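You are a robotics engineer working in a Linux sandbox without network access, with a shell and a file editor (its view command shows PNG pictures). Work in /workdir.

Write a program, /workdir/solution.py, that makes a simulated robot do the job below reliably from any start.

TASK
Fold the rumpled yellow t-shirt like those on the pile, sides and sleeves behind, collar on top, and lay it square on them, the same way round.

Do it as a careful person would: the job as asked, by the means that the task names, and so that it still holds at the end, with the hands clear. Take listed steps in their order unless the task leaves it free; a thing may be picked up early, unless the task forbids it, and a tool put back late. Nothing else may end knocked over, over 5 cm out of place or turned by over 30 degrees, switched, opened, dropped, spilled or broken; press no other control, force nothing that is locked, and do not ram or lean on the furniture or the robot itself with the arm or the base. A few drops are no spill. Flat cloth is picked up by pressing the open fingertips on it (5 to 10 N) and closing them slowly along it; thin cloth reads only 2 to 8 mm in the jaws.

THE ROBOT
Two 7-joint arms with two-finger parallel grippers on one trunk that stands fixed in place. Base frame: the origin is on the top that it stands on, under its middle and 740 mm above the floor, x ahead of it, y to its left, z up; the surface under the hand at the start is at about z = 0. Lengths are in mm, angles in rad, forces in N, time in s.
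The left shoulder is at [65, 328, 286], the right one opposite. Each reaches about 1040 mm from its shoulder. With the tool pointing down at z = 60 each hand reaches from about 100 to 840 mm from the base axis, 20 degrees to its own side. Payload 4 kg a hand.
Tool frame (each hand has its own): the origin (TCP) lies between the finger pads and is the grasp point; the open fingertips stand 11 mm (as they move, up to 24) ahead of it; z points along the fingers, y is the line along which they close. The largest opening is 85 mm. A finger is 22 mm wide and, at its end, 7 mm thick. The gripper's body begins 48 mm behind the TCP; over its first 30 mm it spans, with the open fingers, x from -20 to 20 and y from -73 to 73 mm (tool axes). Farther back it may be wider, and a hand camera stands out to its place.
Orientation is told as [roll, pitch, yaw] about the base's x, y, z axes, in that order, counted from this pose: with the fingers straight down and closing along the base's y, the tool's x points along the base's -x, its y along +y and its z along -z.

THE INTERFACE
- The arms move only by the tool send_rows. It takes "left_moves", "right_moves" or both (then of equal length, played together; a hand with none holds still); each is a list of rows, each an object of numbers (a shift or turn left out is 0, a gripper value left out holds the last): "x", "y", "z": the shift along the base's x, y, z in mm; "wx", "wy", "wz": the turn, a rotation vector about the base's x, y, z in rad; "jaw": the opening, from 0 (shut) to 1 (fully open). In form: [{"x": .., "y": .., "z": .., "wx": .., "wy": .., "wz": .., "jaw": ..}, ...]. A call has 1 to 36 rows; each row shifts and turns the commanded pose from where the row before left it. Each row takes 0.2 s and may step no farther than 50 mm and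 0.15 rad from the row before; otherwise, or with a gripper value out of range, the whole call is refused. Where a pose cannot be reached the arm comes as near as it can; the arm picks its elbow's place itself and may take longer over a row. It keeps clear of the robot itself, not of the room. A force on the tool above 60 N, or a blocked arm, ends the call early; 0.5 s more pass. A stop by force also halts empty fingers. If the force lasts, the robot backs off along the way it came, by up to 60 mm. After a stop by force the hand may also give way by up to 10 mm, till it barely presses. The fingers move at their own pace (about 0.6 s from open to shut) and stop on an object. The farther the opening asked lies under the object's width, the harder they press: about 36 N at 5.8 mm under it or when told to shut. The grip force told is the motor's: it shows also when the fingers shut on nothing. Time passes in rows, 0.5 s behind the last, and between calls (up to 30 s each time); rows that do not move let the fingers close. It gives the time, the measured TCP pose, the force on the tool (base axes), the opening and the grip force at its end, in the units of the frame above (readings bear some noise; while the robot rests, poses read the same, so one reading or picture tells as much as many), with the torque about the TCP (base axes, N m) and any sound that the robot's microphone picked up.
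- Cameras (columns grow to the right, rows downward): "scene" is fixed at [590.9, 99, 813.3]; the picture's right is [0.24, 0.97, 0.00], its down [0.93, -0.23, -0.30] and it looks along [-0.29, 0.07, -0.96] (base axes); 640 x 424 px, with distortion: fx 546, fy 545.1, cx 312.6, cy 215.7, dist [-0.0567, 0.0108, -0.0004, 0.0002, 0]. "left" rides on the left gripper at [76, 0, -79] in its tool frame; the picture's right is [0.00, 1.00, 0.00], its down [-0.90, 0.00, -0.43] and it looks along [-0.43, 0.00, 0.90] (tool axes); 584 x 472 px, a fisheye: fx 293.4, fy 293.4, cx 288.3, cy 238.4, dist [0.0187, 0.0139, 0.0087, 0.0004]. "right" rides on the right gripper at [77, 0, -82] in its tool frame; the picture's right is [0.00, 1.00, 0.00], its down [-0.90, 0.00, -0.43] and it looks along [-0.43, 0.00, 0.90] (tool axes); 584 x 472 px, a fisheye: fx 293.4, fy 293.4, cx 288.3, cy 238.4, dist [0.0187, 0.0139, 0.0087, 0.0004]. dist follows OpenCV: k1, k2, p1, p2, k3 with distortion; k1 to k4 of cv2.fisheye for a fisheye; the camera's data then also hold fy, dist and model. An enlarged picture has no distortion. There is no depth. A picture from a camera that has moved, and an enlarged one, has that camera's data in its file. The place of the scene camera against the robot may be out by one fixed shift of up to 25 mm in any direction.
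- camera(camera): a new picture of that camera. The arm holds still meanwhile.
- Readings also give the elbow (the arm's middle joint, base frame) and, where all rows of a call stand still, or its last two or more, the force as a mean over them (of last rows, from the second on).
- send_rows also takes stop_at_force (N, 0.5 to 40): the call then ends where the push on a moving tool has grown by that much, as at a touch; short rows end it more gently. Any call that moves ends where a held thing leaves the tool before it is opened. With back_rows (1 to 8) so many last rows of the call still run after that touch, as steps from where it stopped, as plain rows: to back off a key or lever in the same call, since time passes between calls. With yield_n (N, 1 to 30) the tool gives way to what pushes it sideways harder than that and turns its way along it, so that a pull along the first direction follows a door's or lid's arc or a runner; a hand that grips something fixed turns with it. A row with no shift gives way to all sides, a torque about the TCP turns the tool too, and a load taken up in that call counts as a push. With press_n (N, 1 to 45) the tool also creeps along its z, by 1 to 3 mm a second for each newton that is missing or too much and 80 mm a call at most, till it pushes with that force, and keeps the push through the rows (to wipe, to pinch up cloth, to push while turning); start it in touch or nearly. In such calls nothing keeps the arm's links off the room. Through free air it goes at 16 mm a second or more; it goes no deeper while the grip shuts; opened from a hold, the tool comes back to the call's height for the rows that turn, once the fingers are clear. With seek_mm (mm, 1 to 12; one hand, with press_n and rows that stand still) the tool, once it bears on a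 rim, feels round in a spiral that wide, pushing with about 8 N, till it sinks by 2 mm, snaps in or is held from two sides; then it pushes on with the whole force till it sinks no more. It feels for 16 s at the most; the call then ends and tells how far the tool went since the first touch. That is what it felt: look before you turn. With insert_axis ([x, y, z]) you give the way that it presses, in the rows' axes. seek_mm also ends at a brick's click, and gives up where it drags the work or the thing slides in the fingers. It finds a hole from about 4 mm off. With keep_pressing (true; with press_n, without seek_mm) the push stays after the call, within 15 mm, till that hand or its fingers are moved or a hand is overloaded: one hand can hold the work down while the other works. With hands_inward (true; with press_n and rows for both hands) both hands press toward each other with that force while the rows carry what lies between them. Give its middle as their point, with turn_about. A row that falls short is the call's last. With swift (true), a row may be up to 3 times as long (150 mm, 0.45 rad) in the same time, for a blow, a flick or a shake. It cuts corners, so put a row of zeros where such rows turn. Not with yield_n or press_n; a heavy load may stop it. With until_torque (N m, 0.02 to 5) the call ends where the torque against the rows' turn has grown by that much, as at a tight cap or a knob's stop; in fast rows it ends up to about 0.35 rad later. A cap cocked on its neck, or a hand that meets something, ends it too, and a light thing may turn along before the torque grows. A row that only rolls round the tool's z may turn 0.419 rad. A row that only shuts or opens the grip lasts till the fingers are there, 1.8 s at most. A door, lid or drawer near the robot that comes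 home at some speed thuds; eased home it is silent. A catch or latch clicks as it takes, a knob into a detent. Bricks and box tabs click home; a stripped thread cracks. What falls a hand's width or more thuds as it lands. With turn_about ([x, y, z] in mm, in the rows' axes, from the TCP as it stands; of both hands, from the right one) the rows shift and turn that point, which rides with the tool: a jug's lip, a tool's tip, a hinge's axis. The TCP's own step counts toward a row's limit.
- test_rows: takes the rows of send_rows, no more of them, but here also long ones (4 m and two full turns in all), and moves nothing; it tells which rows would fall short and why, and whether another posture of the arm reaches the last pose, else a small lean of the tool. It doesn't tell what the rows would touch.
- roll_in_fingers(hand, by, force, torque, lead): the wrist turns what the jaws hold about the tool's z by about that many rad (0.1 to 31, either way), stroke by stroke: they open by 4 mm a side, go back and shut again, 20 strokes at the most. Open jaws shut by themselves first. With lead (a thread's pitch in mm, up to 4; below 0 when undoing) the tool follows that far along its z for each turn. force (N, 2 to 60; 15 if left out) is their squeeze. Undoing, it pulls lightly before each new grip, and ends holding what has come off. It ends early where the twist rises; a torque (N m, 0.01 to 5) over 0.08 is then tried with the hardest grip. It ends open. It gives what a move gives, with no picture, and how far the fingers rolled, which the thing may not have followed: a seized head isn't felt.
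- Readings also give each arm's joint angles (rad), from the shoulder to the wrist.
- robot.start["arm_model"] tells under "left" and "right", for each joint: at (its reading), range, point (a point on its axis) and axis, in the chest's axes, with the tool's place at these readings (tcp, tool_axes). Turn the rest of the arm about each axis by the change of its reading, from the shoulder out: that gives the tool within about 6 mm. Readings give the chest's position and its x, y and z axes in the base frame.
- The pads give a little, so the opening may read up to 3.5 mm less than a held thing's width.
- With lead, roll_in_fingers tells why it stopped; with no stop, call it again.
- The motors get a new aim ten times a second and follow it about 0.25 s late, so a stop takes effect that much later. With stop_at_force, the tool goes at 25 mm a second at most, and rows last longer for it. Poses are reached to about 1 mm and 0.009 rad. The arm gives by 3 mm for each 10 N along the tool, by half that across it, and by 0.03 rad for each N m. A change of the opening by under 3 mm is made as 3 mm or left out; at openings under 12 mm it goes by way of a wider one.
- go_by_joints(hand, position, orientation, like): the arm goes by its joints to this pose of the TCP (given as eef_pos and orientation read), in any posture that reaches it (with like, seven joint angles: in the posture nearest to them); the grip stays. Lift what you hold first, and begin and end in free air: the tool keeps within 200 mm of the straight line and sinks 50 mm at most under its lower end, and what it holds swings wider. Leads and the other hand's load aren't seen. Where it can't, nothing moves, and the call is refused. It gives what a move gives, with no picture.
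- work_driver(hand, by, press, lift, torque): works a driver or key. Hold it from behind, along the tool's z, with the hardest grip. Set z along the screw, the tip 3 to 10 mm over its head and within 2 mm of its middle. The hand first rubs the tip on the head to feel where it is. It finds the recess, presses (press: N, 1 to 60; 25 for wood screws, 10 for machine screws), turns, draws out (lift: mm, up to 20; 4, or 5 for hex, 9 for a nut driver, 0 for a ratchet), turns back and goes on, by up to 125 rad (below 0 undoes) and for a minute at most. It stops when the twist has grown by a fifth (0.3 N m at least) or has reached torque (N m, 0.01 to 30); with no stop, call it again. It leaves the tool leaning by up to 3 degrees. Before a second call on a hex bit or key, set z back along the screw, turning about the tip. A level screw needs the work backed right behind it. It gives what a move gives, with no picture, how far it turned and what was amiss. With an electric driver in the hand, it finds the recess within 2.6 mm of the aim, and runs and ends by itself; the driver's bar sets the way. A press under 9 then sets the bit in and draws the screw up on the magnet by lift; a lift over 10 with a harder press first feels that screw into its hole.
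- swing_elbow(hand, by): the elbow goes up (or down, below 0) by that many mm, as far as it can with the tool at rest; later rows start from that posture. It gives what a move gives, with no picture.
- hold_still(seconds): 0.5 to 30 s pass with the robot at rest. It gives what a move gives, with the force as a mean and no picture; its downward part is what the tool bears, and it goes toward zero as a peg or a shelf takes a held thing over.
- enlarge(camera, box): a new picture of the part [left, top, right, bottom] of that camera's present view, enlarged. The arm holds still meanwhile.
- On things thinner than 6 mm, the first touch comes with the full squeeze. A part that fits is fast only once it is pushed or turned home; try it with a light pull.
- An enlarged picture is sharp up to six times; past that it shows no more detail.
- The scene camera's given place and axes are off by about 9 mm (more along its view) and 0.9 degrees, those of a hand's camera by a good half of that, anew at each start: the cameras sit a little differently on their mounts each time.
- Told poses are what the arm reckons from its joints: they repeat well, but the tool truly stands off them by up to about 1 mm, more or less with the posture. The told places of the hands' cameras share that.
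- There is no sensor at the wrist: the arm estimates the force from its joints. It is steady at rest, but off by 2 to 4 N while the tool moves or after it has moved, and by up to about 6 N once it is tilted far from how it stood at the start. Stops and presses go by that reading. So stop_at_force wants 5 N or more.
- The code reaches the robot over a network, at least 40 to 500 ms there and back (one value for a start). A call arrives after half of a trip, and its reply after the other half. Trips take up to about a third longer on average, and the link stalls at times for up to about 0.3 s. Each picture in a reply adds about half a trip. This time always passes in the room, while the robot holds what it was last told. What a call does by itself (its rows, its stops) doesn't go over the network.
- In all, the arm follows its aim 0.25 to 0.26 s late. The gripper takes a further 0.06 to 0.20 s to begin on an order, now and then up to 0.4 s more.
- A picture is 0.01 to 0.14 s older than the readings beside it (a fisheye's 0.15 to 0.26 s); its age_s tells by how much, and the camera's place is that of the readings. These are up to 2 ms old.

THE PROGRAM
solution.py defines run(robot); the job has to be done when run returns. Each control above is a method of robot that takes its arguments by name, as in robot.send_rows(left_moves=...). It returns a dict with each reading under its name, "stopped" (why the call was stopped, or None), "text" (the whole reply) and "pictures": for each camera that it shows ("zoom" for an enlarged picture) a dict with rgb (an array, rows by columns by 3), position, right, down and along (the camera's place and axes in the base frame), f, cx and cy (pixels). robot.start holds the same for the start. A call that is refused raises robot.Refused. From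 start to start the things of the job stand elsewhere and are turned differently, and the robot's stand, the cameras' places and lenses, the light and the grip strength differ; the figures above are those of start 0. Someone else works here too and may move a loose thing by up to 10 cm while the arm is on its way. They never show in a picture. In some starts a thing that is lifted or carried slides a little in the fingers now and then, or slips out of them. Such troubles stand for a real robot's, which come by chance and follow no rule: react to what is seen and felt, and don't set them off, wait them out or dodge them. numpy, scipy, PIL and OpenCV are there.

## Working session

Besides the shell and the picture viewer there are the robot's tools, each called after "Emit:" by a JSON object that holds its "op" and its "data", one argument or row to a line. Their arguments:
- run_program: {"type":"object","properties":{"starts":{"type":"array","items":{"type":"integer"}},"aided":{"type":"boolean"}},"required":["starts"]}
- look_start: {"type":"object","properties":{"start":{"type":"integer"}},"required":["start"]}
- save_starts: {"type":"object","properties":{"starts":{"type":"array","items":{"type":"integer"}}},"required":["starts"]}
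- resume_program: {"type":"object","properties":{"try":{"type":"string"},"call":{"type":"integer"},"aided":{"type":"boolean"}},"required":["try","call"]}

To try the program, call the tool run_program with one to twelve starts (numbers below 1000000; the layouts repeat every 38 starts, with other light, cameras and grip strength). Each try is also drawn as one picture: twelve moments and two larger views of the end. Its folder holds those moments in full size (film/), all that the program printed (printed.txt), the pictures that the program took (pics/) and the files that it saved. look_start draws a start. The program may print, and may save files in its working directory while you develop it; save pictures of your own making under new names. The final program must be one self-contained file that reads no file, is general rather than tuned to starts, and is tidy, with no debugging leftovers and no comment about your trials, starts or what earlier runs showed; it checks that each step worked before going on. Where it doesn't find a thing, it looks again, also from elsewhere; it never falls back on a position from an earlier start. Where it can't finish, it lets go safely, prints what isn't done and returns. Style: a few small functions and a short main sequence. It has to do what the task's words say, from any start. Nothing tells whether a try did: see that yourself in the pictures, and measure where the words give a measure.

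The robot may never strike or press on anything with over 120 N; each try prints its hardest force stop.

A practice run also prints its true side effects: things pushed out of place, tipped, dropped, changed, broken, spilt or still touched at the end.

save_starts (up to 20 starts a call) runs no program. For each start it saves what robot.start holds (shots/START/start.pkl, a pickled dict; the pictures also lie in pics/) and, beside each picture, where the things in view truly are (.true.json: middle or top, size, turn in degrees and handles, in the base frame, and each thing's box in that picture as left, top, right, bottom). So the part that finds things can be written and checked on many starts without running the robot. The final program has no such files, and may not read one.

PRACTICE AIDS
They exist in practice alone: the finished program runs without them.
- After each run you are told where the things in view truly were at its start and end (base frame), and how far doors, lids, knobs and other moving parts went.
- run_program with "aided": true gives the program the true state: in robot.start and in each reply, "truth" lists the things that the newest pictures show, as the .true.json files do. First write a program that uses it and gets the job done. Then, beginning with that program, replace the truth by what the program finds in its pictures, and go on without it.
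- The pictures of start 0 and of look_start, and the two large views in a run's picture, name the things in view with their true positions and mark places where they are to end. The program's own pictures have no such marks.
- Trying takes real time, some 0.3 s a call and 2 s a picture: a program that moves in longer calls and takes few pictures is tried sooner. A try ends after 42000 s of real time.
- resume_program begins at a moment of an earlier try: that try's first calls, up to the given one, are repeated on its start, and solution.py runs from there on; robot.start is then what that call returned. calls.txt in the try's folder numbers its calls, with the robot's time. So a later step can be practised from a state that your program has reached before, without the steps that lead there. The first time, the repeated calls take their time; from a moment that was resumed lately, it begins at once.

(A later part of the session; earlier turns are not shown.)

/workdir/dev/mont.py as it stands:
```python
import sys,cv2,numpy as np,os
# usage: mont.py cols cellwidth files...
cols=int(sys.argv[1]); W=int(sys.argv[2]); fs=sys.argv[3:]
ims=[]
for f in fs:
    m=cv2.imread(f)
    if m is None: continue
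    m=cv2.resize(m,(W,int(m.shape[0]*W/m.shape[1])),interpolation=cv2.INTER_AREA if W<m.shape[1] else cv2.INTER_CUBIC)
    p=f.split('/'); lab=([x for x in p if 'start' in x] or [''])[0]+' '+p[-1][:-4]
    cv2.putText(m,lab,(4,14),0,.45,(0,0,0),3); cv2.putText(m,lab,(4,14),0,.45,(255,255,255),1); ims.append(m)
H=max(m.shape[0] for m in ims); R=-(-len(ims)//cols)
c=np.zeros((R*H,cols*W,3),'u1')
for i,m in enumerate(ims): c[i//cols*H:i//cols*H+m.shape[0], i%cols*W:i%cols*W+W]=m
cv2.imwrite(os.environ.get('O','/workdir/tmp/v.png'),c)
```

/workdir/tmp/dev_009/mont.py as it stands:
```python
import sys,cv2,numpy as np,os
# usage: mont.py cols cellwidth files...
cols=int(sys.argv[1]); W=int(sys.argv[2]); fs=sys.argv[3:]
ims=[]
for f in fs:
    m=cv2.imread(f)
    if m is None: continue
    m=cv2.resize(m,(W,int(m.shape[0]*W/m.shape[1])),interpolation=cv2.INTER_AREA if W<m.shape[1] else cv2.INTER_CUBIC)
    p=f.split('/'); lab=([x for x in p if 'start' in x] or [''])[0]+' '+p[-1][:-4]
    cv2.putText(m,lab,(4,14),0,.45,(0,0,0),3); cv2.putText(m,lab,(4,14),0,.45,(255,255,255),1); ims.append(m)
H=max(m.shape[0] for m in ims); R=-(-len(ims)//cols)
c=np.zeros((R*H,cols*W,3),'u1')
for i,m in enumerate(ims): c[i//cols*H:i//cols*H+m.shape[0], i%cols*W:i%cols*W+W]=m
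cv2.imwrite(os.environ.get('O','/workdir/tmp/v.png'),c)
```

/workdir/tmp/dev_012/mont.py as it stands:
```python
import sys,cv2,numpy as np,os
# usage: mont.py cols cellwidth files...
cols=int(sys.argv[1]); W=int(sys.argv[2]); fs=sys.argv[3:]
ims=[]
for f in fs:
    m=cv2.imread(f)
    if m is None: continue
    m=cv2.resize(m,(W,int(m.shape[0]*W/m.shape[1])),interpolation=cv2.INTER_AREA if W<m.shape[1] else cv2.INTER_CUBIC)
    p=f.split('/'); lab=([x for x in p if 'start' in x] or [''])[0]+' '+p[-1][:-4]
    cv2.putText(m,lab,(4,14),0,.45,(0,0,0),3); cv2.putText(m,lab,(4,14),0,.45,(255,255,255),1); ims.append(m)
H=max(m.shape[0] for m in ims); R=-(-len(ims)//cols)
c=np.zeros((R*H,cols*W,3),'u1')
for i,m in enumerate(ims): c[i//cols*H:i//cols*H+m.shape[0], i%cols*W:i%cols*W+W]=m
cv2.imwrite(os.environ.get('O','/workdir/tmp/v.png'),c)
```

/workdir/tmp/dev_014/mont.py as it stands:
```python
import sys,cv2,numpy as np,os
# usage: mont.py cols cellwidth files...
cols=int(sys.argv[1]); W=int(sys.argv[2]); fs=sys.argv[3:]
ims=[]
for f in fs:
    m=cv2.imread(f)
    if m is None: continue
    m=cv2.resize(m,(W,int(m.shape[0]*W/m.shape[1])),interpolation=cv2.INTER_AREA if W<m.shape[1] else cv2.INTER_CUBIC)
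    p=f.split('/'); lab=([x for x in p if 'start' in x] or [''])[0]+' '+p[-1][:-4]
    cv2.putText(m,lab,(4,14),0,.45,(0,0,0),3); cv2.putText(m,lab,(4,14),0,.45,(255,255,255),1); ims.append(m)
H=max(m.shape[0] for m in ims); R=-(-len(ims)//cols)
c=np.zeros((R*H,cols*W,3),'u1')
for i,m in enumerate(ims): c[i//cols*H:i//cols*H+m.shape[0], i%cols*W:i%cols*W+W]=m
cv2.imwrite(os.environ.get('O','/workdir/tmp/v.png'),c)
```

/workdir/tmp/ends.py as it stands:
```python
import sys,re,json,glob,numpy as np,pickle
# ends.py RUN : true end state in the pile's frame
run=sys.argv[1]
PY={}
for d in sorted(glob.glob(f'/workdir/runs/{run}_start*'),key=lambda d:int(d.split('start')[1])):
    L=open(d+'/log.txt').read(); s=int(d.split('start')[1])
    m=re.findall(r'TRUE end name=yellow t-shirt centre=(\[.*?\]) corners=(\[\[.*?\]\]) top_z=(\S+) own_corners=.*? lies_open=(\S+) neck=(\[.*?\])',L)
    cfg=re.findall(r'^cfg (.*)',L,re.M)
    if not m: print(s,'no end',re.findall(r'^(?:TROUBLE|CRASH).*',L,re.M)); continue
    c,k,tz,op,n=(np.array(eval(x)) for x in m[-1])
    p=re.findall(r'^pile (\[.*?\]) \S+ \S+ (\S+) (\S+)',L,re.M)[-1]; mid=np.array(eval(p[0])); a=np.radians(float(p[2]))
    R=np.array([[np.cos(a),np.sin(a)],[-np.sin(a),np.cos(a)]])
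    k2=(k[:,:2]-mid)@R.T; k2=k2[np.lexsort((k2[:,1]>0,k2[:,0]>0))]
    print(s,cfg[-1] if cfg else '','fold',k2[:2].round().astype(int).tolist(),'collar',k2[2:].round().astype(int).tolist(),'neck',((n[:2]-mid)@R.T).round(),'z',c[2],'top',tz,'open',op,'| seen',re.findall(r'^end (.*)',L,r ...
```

```bash
cd /workdir/tmp; python3 ends.py 015; for s in 1 7 9 17 8 0 28 3 11 2 13 20; do echo "== $s"; grep -E "^(end|TROUBLE|MISSED|CRASH|carry|packet|hem |print)" ../runs/015_start$s/log.txt | cut -c1-170; done; cd ..; python3 dev/mont.py 4 400 $(for s in 1 7 9 17 8 0 28 3 11 2 13 20; do ls runs/015_start$s/z_end*.png | tail -1; done)
```

```text
0 {} fold [[-119, -89], [-113, 89]] collar [[103, -79], [99, 95]] neck [106.  17.] z 55.0 top 79.0 open 0.31 | seen [-86.71, 92.26] [-120.05, 114.02] loose 2.38
1 {} fold [[-115, -87], [-106, 92]] collar [[98, -93], [94, 91]] neck [105.  -7.] z 56.0 top 77.0 open 0.29 | seen [-88.57, 84.69] [-111.52, 114.53] loose 8.6
2 {'rounds': 1} fold [[-112, -81], [-113, 99]] collar [[94, -87], [91, 110]] neck [109.  11.] z 55.0 top 76.0 open 0.31 | seen [-86.35, 107.93] [-118.03, 108.79] loose 3.16
3 {} fold [[-112, -81], [-112, 84]] collar [[98, -105], [101, 83]] neck [107.  -8.] z 54.0 top 78.0 open 0.3 | seen [-104.93, 91.59] [-114.92, 106.01] loose 4.3
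7 {'relay': 30} fold [[-106, -84], [-98, 97]] collar [[106, -92], [92, 115]] neck [113.   6.] z 54.0 top 73.0 open 0.31 | seen [-83.86, 99.47] [-102.94, 116.55] loose 6.33
8 {} fold [[-109, -85], [-106, 93]] collar [[110, -88], [98, 103]] neck [113.  17.] z 55.0 top 79.0 open 0.3 | seen [-82.23, 95.91] [-111.69, 119.9] loose 4.46
9 {'stroke': (60, 14), 'land': 32} fold [[-108, -82], [-100, 92]] collar [[107, -89], [108, 97]] neck [117.  -2.] z 55.0 top 78.0 open 0.3 | seen [-85.61, 91.65] [-107.58, 120.96] loose 4.69
11 {} fold [[-117, -90], [-123, 85]] collar [[121, -102], [117, 85]] neck [122. -13.] z 54.0 top 80.0 open 0.33 | seen [-86.24, 85.0] [-122.66, 125.16] loose 14.08
13 {'rounds': 1} fold [[-98, -77], [-109, 92]] collar [[84, -98], [73, 128]] neck [90. 19.] z 54.0 top 84.0 open 0.3 | seen [-99.47, 115.6] [-110.27, 94.88] loose 13.44
17 {'stroke': (50, 2), 'land': 20} fold [[-108, -86], [-105, 89]] collar [[112, -92], [106, 87]] neck [118.  -4.] z 56.0 top 79.0 open 0.31 | seen [-95.08, 87.87] [-107.89, 122.91] loose 10.65
20 {'rounds': 1} fold [[-113, -88], [-115, 93]] collar [[97, -73], [100, 117]] neck [124.   4.] z 54.0 top 81.0 open 0.32 | seen [-85.65, 107.04] [-120.25, 114.18] loose 8.82
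28 {} fold [[-107, -107], [-127, 78]] collar [[111, -70], [78, 104]] neck [99. 17.] z 56.0 top 79.0 open 0.3 | seen [-89.17, 95.15] [-116.15, 115.7] loose 6.97
== 1
hem 0 [0.0, 0.0, 0.0] [0.0, 0.0] 607.99
hem 0.94 [297.64, 122.04, -85.51] [-154.12, 155.19] 232.03
hem 0.95 [195.86, 12.62, -16.5] [-157.51, 159.33] 440.11
print 0.0
packet [-0.46, -93.9] [219.62, 91.07] [[3.0, 203.0], [0.0, 204.0], [-0.0, 213.0]]
carry [3.66, 60.17] -0.01 219.22 180.58
end [-88.57, 84.69] [-111.52, 114.53] loose 8.6
== 7
hem 0 [0.0, 0.0, 0.0] [0.0, 0.0] 651.61
hem 0.96 [292.04, 130.75, -84.01] [-157.26, 156.73] 247.84
hem 0.97 [199.05, 19.87, -16.5] [-156.58, 154.44] 435.99
print 0.0
packet [-0.29, -94.65] [227.24, 93.99] [[3.0, 214.0], [0.0, 211.0], [6.0, 219.0]]
carry [3.53, 60.21] 0.02 225.48 184.11
end [-89.03, 85.77] [-114.29, 114.43] loose 5.46
carry [13.94, 60.17] -0.03 220.75 174.39
end [-83.86, 99.47] [-102.94, 116.55] loose 6.33
== 9
hem 0 [0.0, 0.0, 0.0] [0.0, 0.0] 519.99
hem 0.97 [379.0, 146.0, -90.01] [-161.0, 159.0] 290.0
hem 0.98 [196.01, 28.01, -19.5] [-159.52, 159.7] 442.41
print 0.0
packet [0.0, -93.73] [228.07, 94.55] [[5.0, 217.0], [0.0, 216.0], [2.0, 223.0]]
carry [3.44, 60.1] -0.01 226.92 186.15
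end [-85.61, 91.65] [-107.58, 120.96] loose 4.69
== 17
hem 0 [0.0, 0.0, 0.0] [0.0, 0.0] 552.0
hem 0.95 [289.87, 97.98, -90.01] [-155.35, 156.13] 241.97
hem 0.97 [205.09, 19.87, -16.5] [-156.71, 158.99] 429.61
print 0.0
packet [-0.0, -95.11] [224.64, 97.09] [[3.0, 208.0], [-0.0, 209.0], [5.0, 216.0]]
carry [3.43, 60.1] 0.03 223.39 185.0
end [-95.08, 87.87] [-107.89, 122.91] loose 10.65
== 8
hem 0 [0.0, 0.0, 0.0] [0.0, 0.0] 515.87
hem 0.97 [325.41, 98.24, -84.01] [-159.37, 159.22] 231.2
hem 0.96 [171.84, 25.71, -18.0] [-159.99, 162.65] 438.75
print 0.0
packet [-1.23, -95.74] [226.46, 96.03] [[3.0, 208.0], [0.0, 210.0], [-1.0, 217.0]]
carry [2.32, 60.09] -0.03 226.09 188.41
end [-82.23, 95.91] [-111.69, 119.9] loose 4.46
== 0
hem 0 [0.0, 0.0, 0.0] [0.0, 0.0] 615.87
hem 0.92 [368.71, -90.53, 87.01] [-136.45, 140.29] 212.41
hem 0.96 [530.21, -65.01, 4.5] [-157.63, 155.9] 287.69
hem 0.97 [194.86, -18.25, 18.0] [-154.7, 156.63] 423.92
print 0.0
packet [-0.0, -93.2] [222.5, 93.26] [[3.0, 215.0], [-0.0, 209.0], [2.0, 208.0]]
carry [4.41, 60.01] -0.01 221.59 183.83
end [-86.71, 92.26] [-120.05, 114.02] loose 2.38
== 28
hem 0 [0.0, 0.0, 0.0] [0.0, 0.0] 579.56
hem 0.96 [385.81, -128.18, 87.01] [-155.14, 153.04] 274.04
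hem 0.96 [202.2, -27.04, 19.5] [-159.66, 157.65] 437.47
print 1436.0
hem 0.89 [349.79, -79.95, 88.51] [-145.57, 168.16] 227.58
hem 0.97 [510.0, -87.85, 0.0] [-156.15, 157.85] 267.59
hem 0.97 [200.27, -22.25, 21.0] [-157.32, 156.77] 431.17
print 0.0
packet [-4.79, -100.12] [236.72, 112.9] [[-5.0, 215.0], [-0.0, 218.0], [11.0, 228.0]]
carry [5.48, 60.02] 0.11 235.72 189.55
end [-89.17, 95.15] [-116.15, 115.7] loose 6.97
== 3
hem 0 [0.0, 0.0, 0.0] [0.0, 0.0] 625.87
hem 0.96 [319.53, 129.52, -81.01] [-157.02, 155.28] 243.1
hem 0.95 [196.24, 22.82, -15.0] [-155.23, 158.41] 433.53
print 0.0
packet [-1.1, -93.61] [219.72, 92.97] [[0.0, 209.0], [0.0, 207.0], [1.0, 214.0]]
carry [5.88, 62.57] 0.01 219.77 180.21
end [-104.93, 91.59] [-114.92, 106.01] loose 4.3
== 11
hem 0 [0.0, 0.0, 0.0] [0.0, 0.0] 425.98
hem 0.94 [297.55, 121.36, -82.51] [-155.1, 152.54] 237.72
hem 0.96 [132.59, -1.81, -12.0] [-158.17, 155.54] 408.12
print 0.0
packet [-3.33, -89.29] [246.93, 98.93] [[-3.0, 242.0], [0.0, 230.0], [7.0, 224.0]]
carry [2.11, 60.12] 0.08 246.47 175.81
end [-86.24, 85.0] [-122.66, 125.16] loose 14.08
== 2
hem 0 [0.0, 0.0, 0.0] [0.0, 0.0] 394.0
hem 0.96 [300.0, 100.0, -90.01] [-154.0, 154.0] 233.96
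hem 0.97 [243.32, 146.47, -42.0] [-155.13, 155.25] 371.75
print 0.0
packet [-3.32, -106.41] [232.14, 98.75] [[11.0, 220.0], [0.0, 216.0], [-2.0, 228.0]]
carry [3.78, 60.16] -0.11 230.62 189.89
end [-86.35, 107.93] [-118.03, 108.79] loose 3.16
== 13
hem 0 [0.0, 0.0, 0.0] [0.0, 0.0] 633.87
hem 0.94 [470.13, 56.38, 169.51] [-157.78, 157.7] 248.57
hem 0.96 [619.88, 113.67, -150.01] [-155.69, 153.18] 427.08
print 0.0
packet [-2.68, -96.07] [209.57, 87.22] [[4.0, 201.0], [-0.0, 197.0], [-0.0, 197.0]]
carry [13.89, 60.92] -0.04 208.48 176.14
end [-99.47, 115.6] [-110.27, 94.88] loose 13.44
TROUBLE the shirt on the pile is not neat
== 20
hem 0 [0.0, 0.0, 0.0] [0.0, 0.0] 380.0
hem 0.96 [298.19, 41.35, -99.01] [-157.06, 155.93] 248.39
hem 0.96 [233.92, 73.87, -43.5] [-157.17, 158.21] 367.6
print 0.0
packet [-0.1, -100.21] [236.31, 92.98] [[6.0, 211.0], [-0.0, 215.0], [2.0, 234.0]]
carry [3.45, 60.15] -0.01 235.09 184.77
end [-85.65, 107.04] [-120.25, 114.18] loose 8.82
```

View /workdir/tmp/v.png

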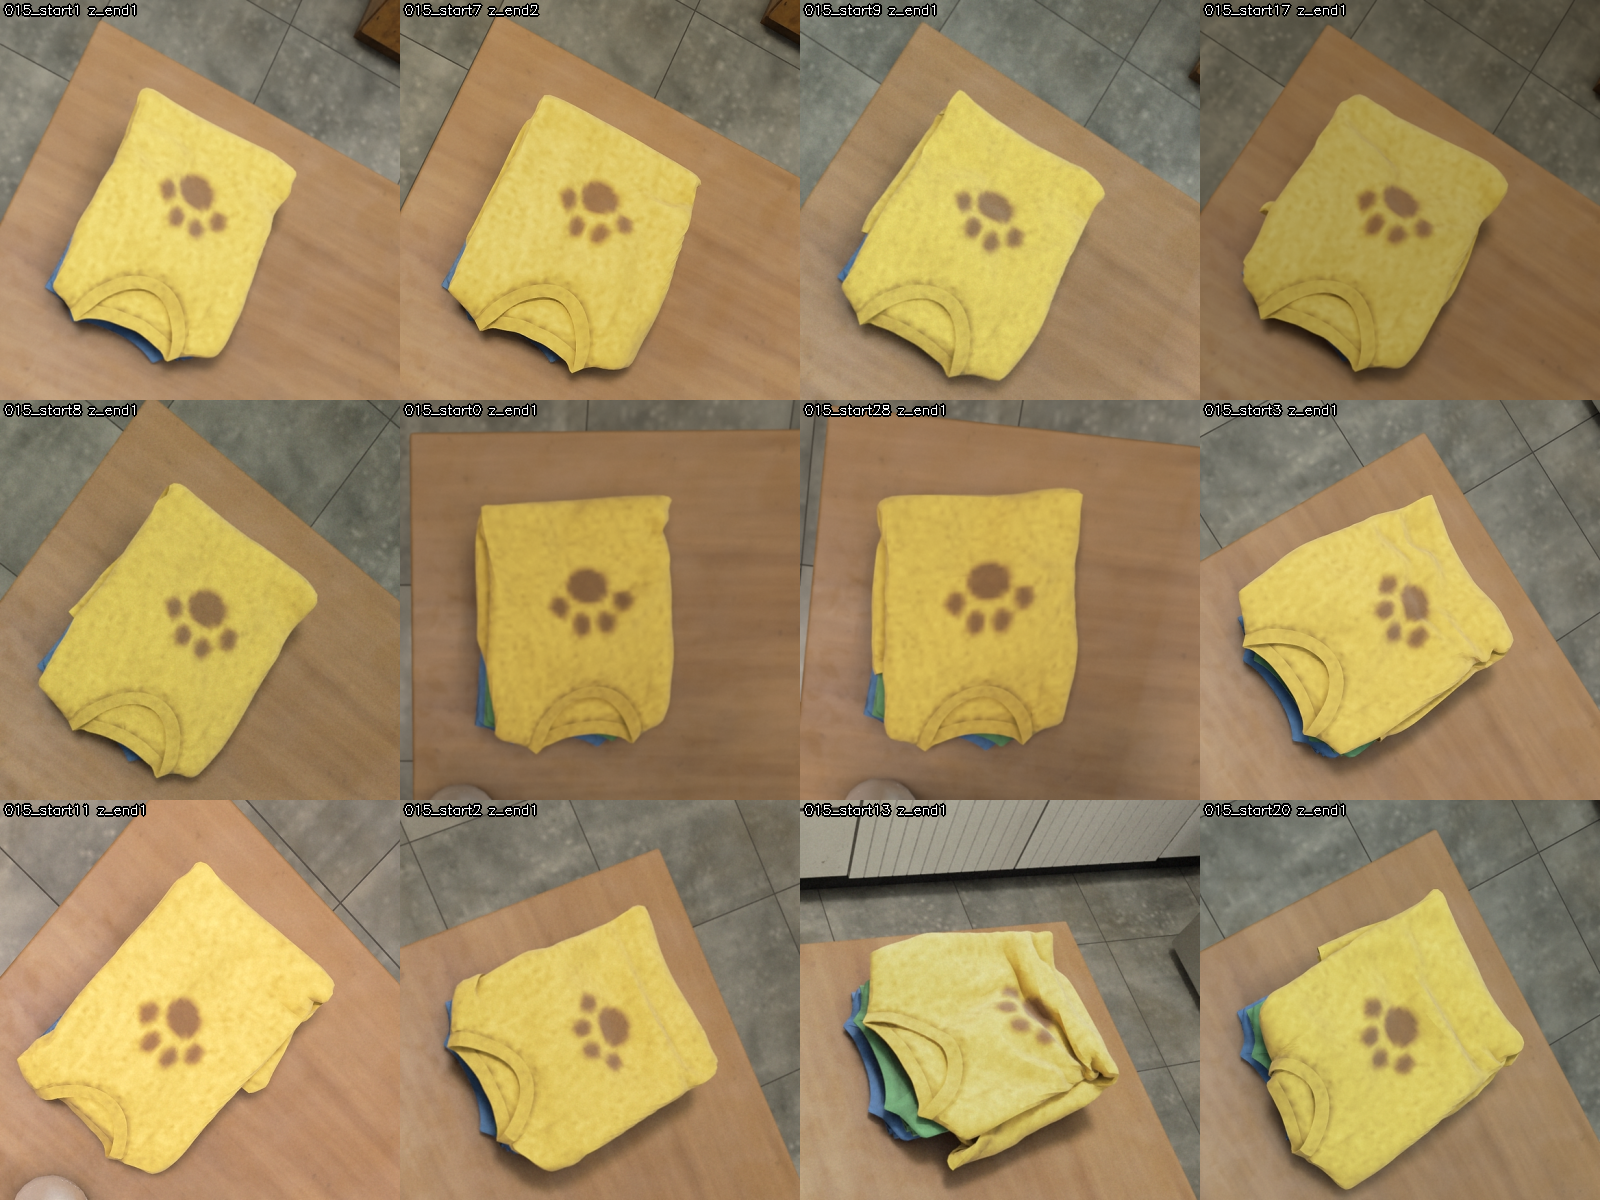

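```bash
cd /workdir; cp -r dev tmp/dev_015; python3 dev/mont.py 3 520 $(for s in 1 7 9 17 8 0 28 3 11 2 13 20; do ls runs/015_start$s/z_side*.png | tail -1; done)
```

```text
(no output)
```

View /workdir/tmp/v.png

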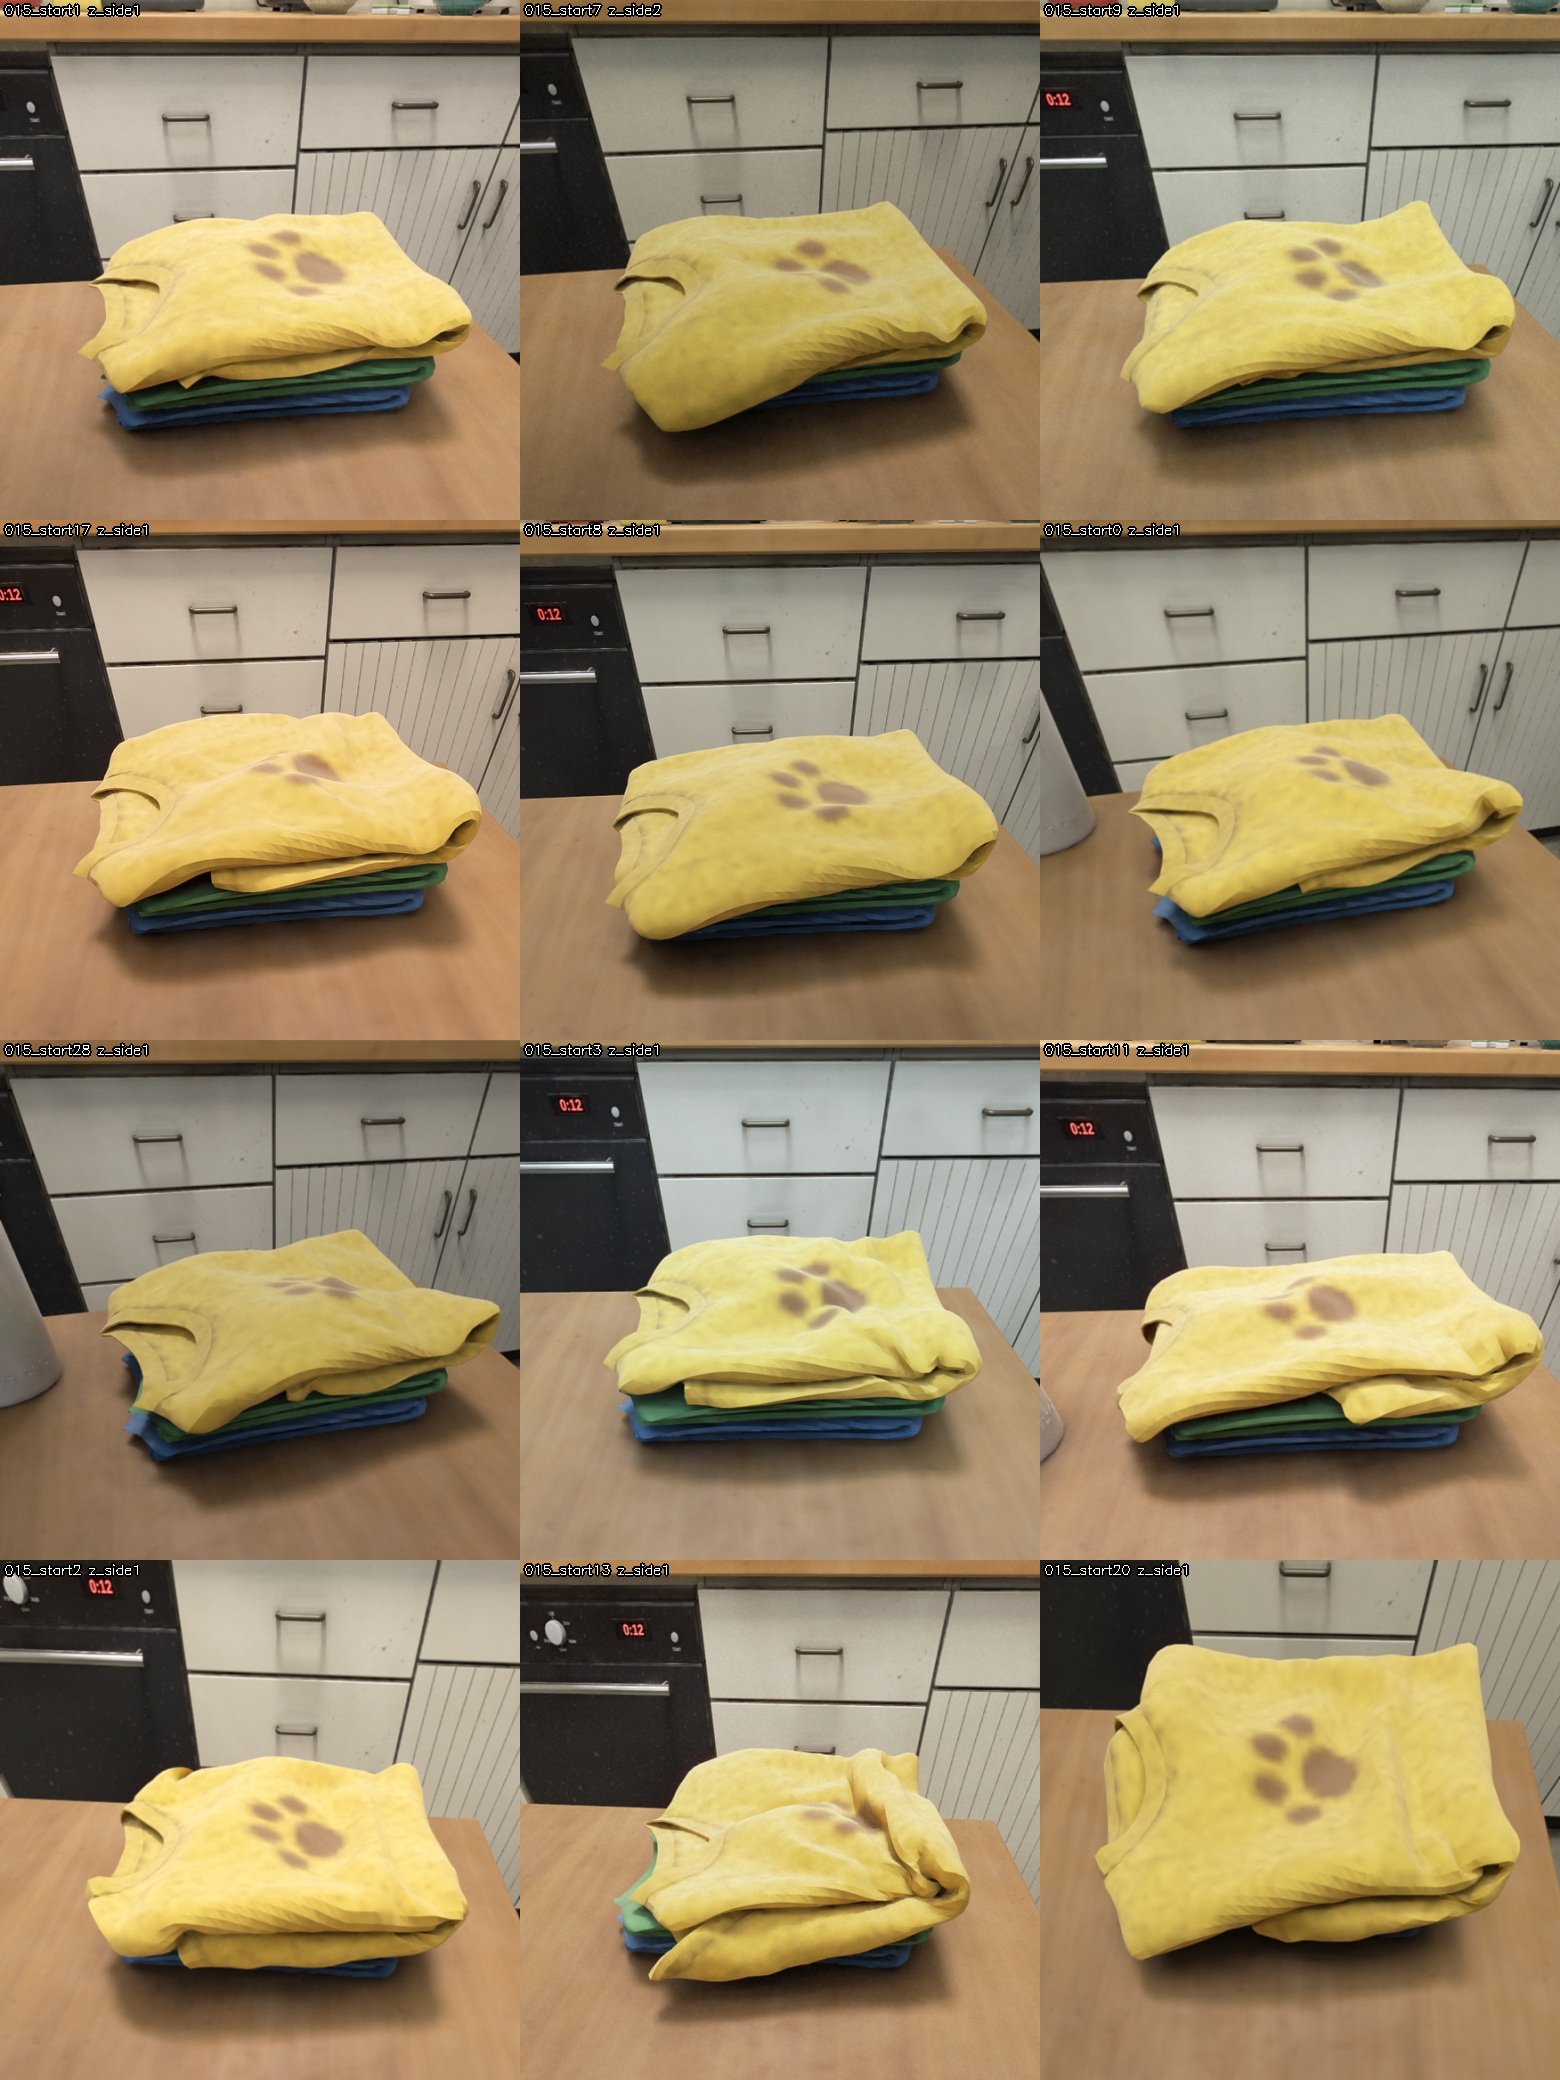

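```bash
cd /workdir/tmp; for s in 11 13 20 2 28; do echo "== $s"; grep -E "^(flat|half|neck|side|pile|track stack|costs)" ../runs/015_start$s/log.txt | cut -c1-260; done; python3 stage.py 015_start11 015_start13 015_start20 015_start2 015_start28
```

```text
== 11
pile [288.51, 375.55] 182.63 223.2 44.0 -178.81
costs [3.04, 0.46, 0.2, 2.14, 1.96, 1.96, 60.11]
flat [132.72, -1.29, -12.32] [-157.2, 156.92] [-0.0, 387.87] 408.53
side -1.0 [[54.33, -125.07], [321.21, -203.76]] [[54.33, -50.09], [321.21, 17.14]]
side 1.0 [[46.53, 124.79], [333.37, 178.81]] [[46.53, 50.01], [333.37, 7.82]]
half [129.96, 9.08, -15.09] [[44.64, -69.31], [37.98, 69.31]] [[342.69, -69.31], [342.69, 69.31]] 50.0
pile [288.57, 375.95] 183.57 223.34 44.0 -178.75
track stack 2.11 right: [282.3, -97.38, 5.0, 1.67, 0.0, 0.0, 0.0] -> [392.26, 310.28, 68.0, 1.99, -0.43, 0.32, 0.0] left: [322.58, 32.31, 5.0, 4.41, 0.0, 0.0, 0.0] -> [389.3, 446.06, 68.0, 4.73, -0.6, -0.01, 0.0]
== 13
pile [881.99, -191.74] 182.6 221.7 36.0 93.01
costs [1.14, 0.18, 0.18, 3.8, 14.21, 14.21, 60.93]
neck [422.94, 5.4]
flat [615.3, 112.25, -150.34] [-155.49, 155.58] [0.19, 411.57] 422.11
side -1.0 [[38.64, -121.77], [319.03, -152.22]] [[38.64, -52.82], [319.03, -34.38]]
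side 1.0 [[32.91, 122.89], [354.72, 142.69]] [[32.91, 51.71], [354.72, 43.91]]
half [622.23, 120.07, -148.53] [[51.22, -69.3], [41.9, 69.3]] [[361.12, -69.3], [361.12, 69.3]] 0.0
pile [881.93, -191.86] 182.28 222.22 36.0 93.27
track stack 13.89 left: [379.38, 52.9, 5.0, -0.2, 0.0, 0.0, 0.0] -> [818.73, -278.85, 60.0, 0.86, 1.06, -0.28, 0.0] right: [452.96, -61.64, 5.0, 2.14, 0.0, 0.0, 0.0] -> [954.64, -271.08, 60.0, 3.2, 0.66, 0.65, 0.0]
== 20
pile [543.12, 201.26] 183.0 223.3 40.0 136.85
costs [4.55, 0.01, 0.08, 3.84, 3.14, 3.14, 60.12]
flat [232.06, 71.85, -40.89] [-158.46, 155.19] [-0.0, 353.8] 376.59
side -1.0 [[52.87, -127.61], [318.92, -184.11]] [[52.87, -47.86], [318.92, -2.89]]
side 1.0 [[30.98, 126.46], [344.08, 159.27]] [[30.98, 48.54], [344.08, 27.73]]
half [231.08, 67.98, -41.3] [[36.77, -69.5], [38.68, 69.5]] [[342.88, -69.5], [342.88, 69.5]] 80.0
pile [543.02, 201.56] 183.65 223.23 40.0 137.12
track stack 3.45 right: [298.19, -89.93, 5.0, 1.26, 0.0, 0.0, 0.0] -> [564.51, 82.82, 64.0, 1.22, -0.44, 0.41, 0.0] left: [392.97, 19.51, 5.0, 4.0, 0.0, 0.0, 0.0] -> [663.02, 188.9, 64.0, 3.96, -0.17, 0.35, 0.0]
== 2
pile [547.12, 277.8] 182.61 227.57 32.0 138.01
costs [5.07, 0.02, 0.09, 3.87, 2.81, 2.81, 60.13]
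flat [243.89, 147.94, -42.55] [-155.63, 155.12] [0.98, 358.38] 370.59
side -1.0 [[46.4, -120.75], [312.25, -178.06]] [[46.4, -53.98], [312.25, -8.55]]
side 1.0 [[39.86, 121.18], [338.65, 190.94]] [[39.86, 53.42], [338.65, -4.34]]
half [239.11, 151.06, -41.42] [[60.08, -69.3], [34.27, 69.3]] [[350.73, -69.3], [350.73, 69.3]] 90.0
pile [546.35, 277.37] 183.03 225.73 32.0 137.29
track stack 3.78 right: [304.83, -14.62, 5.0, 1.3, 0.0, 0.0, 0.0] -> [564.81, 158.34, 56.0, 1.23, -0.39, 0.46, 0.0] left: [397.47, 103.21, 5.0, 4.05, 0.0, 0.0, 0.0] -> [666.48, 268.47, 56.0, 3.97, -0.24, 0.39, 0.0]
== 28
pile [254.73, 435.25] 187.22 224.6 40.0 -132.51
costs [1.66, 0.17, 0.14, 1.9, 4.85, 4.85, 60.02]
neck [428.38, 1.08]
flat [200.57, -21.26, 20.64] [-157.6, 157.0] [0.78, 412.23] 430.23
side -1.0 [[31.15, -120.46], [339.62, -155.34]] [[31.15, -58.75], [339.62, -35.88]]
side 1.0 [[50.61, 121.53], [312.76, 169.22]] [[50.61, 58.04], [312.76, 21.99]]
half [192.24, -27.75, 20.89] [[40.96, -71.61], [42.25, 71.61]] [[365.25, -71.61], [365.25, 71.61]] 0.0
pile [255.42, 434.33] 187.27 222.71 40.0 -133.36
track stack 5.48 right: [434.03, -10.08, 5.0, 1.88, -0.0, 0.0, 0.0] -> [376.29, 453.4, 64.0, 2.38, -0.04, 0.49, 0.0] left: [388.74, 132.45, 5.0, 5.02, -0.0, 0.0, 0.0] -> [267.56, 556.09, 64.0, 5.53, -0.41, -0.44, 0.0]Traceback (most recent call last):
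  File "/workdir/tmp/stage.py", line 20, in <module>
    k=next(i for i in range(len(P)-2,0,-1) if (from_above(P[i][0],P[i][0]['labels'],4)==YELLOW).any() and length(P[i][0]['position']-P[-1][0]['position'])>60)
StopIteration
```

View /workdir/tmp/v.png

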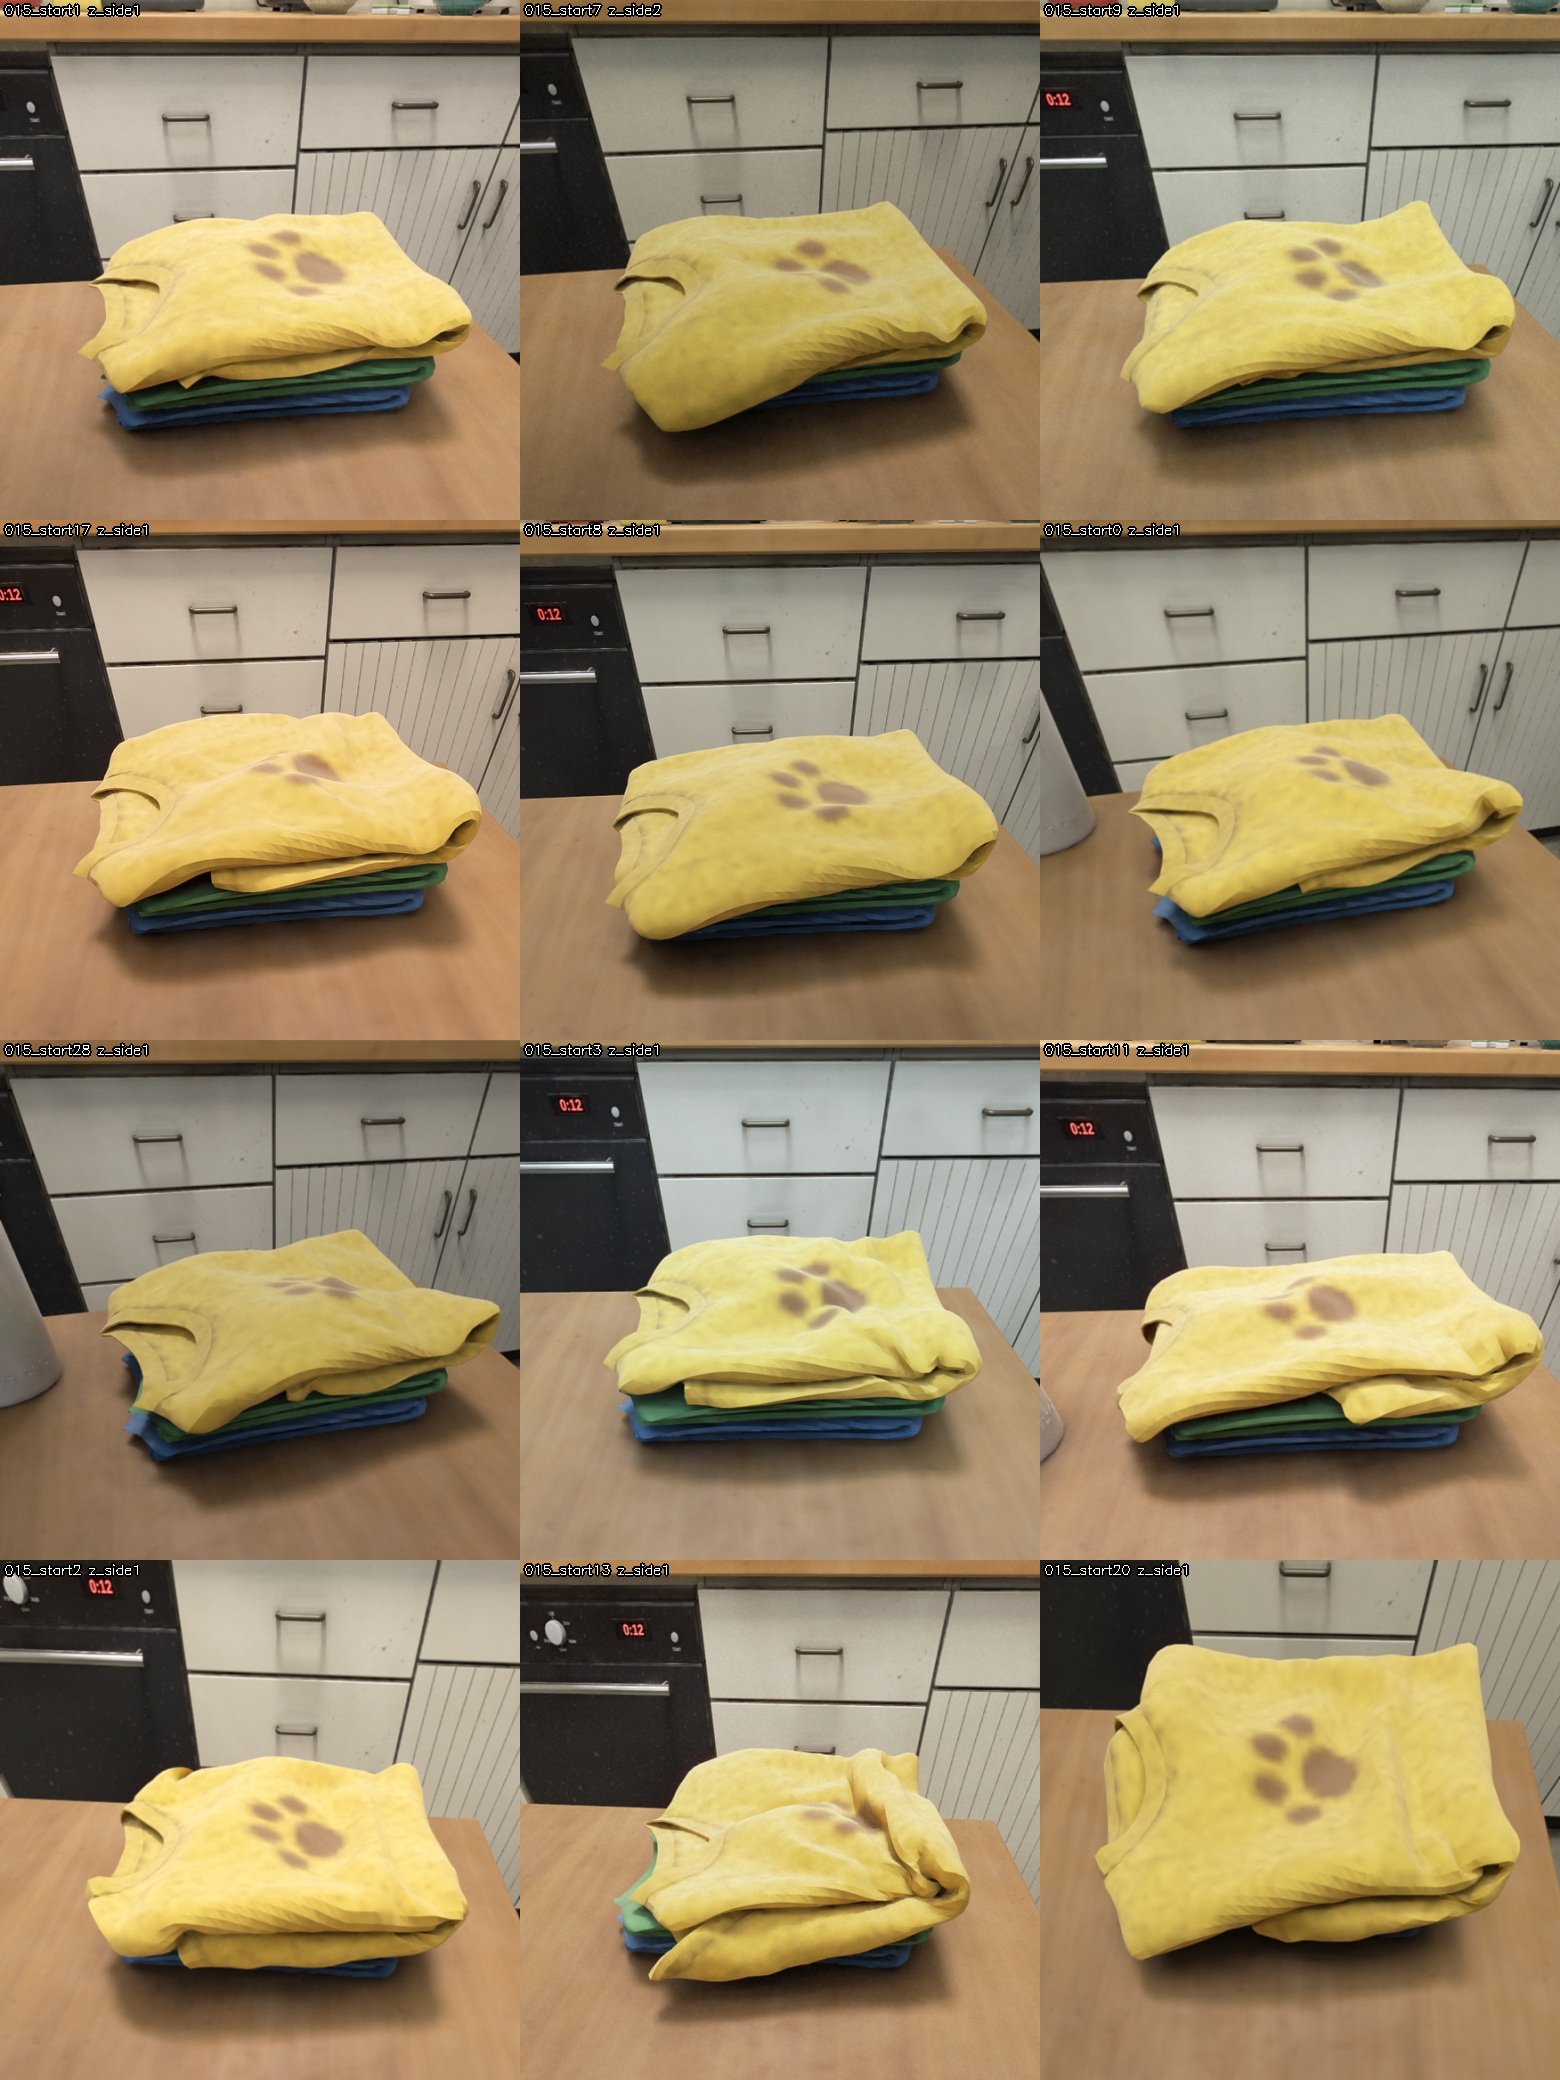

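```bash
cd /workdir; python3 dev/mont.py 5 320 $(for s in 11 13 20 2 28; do ls runs/015_start$s/d*.png | tail -5; done)
```

```text
(no output)
```

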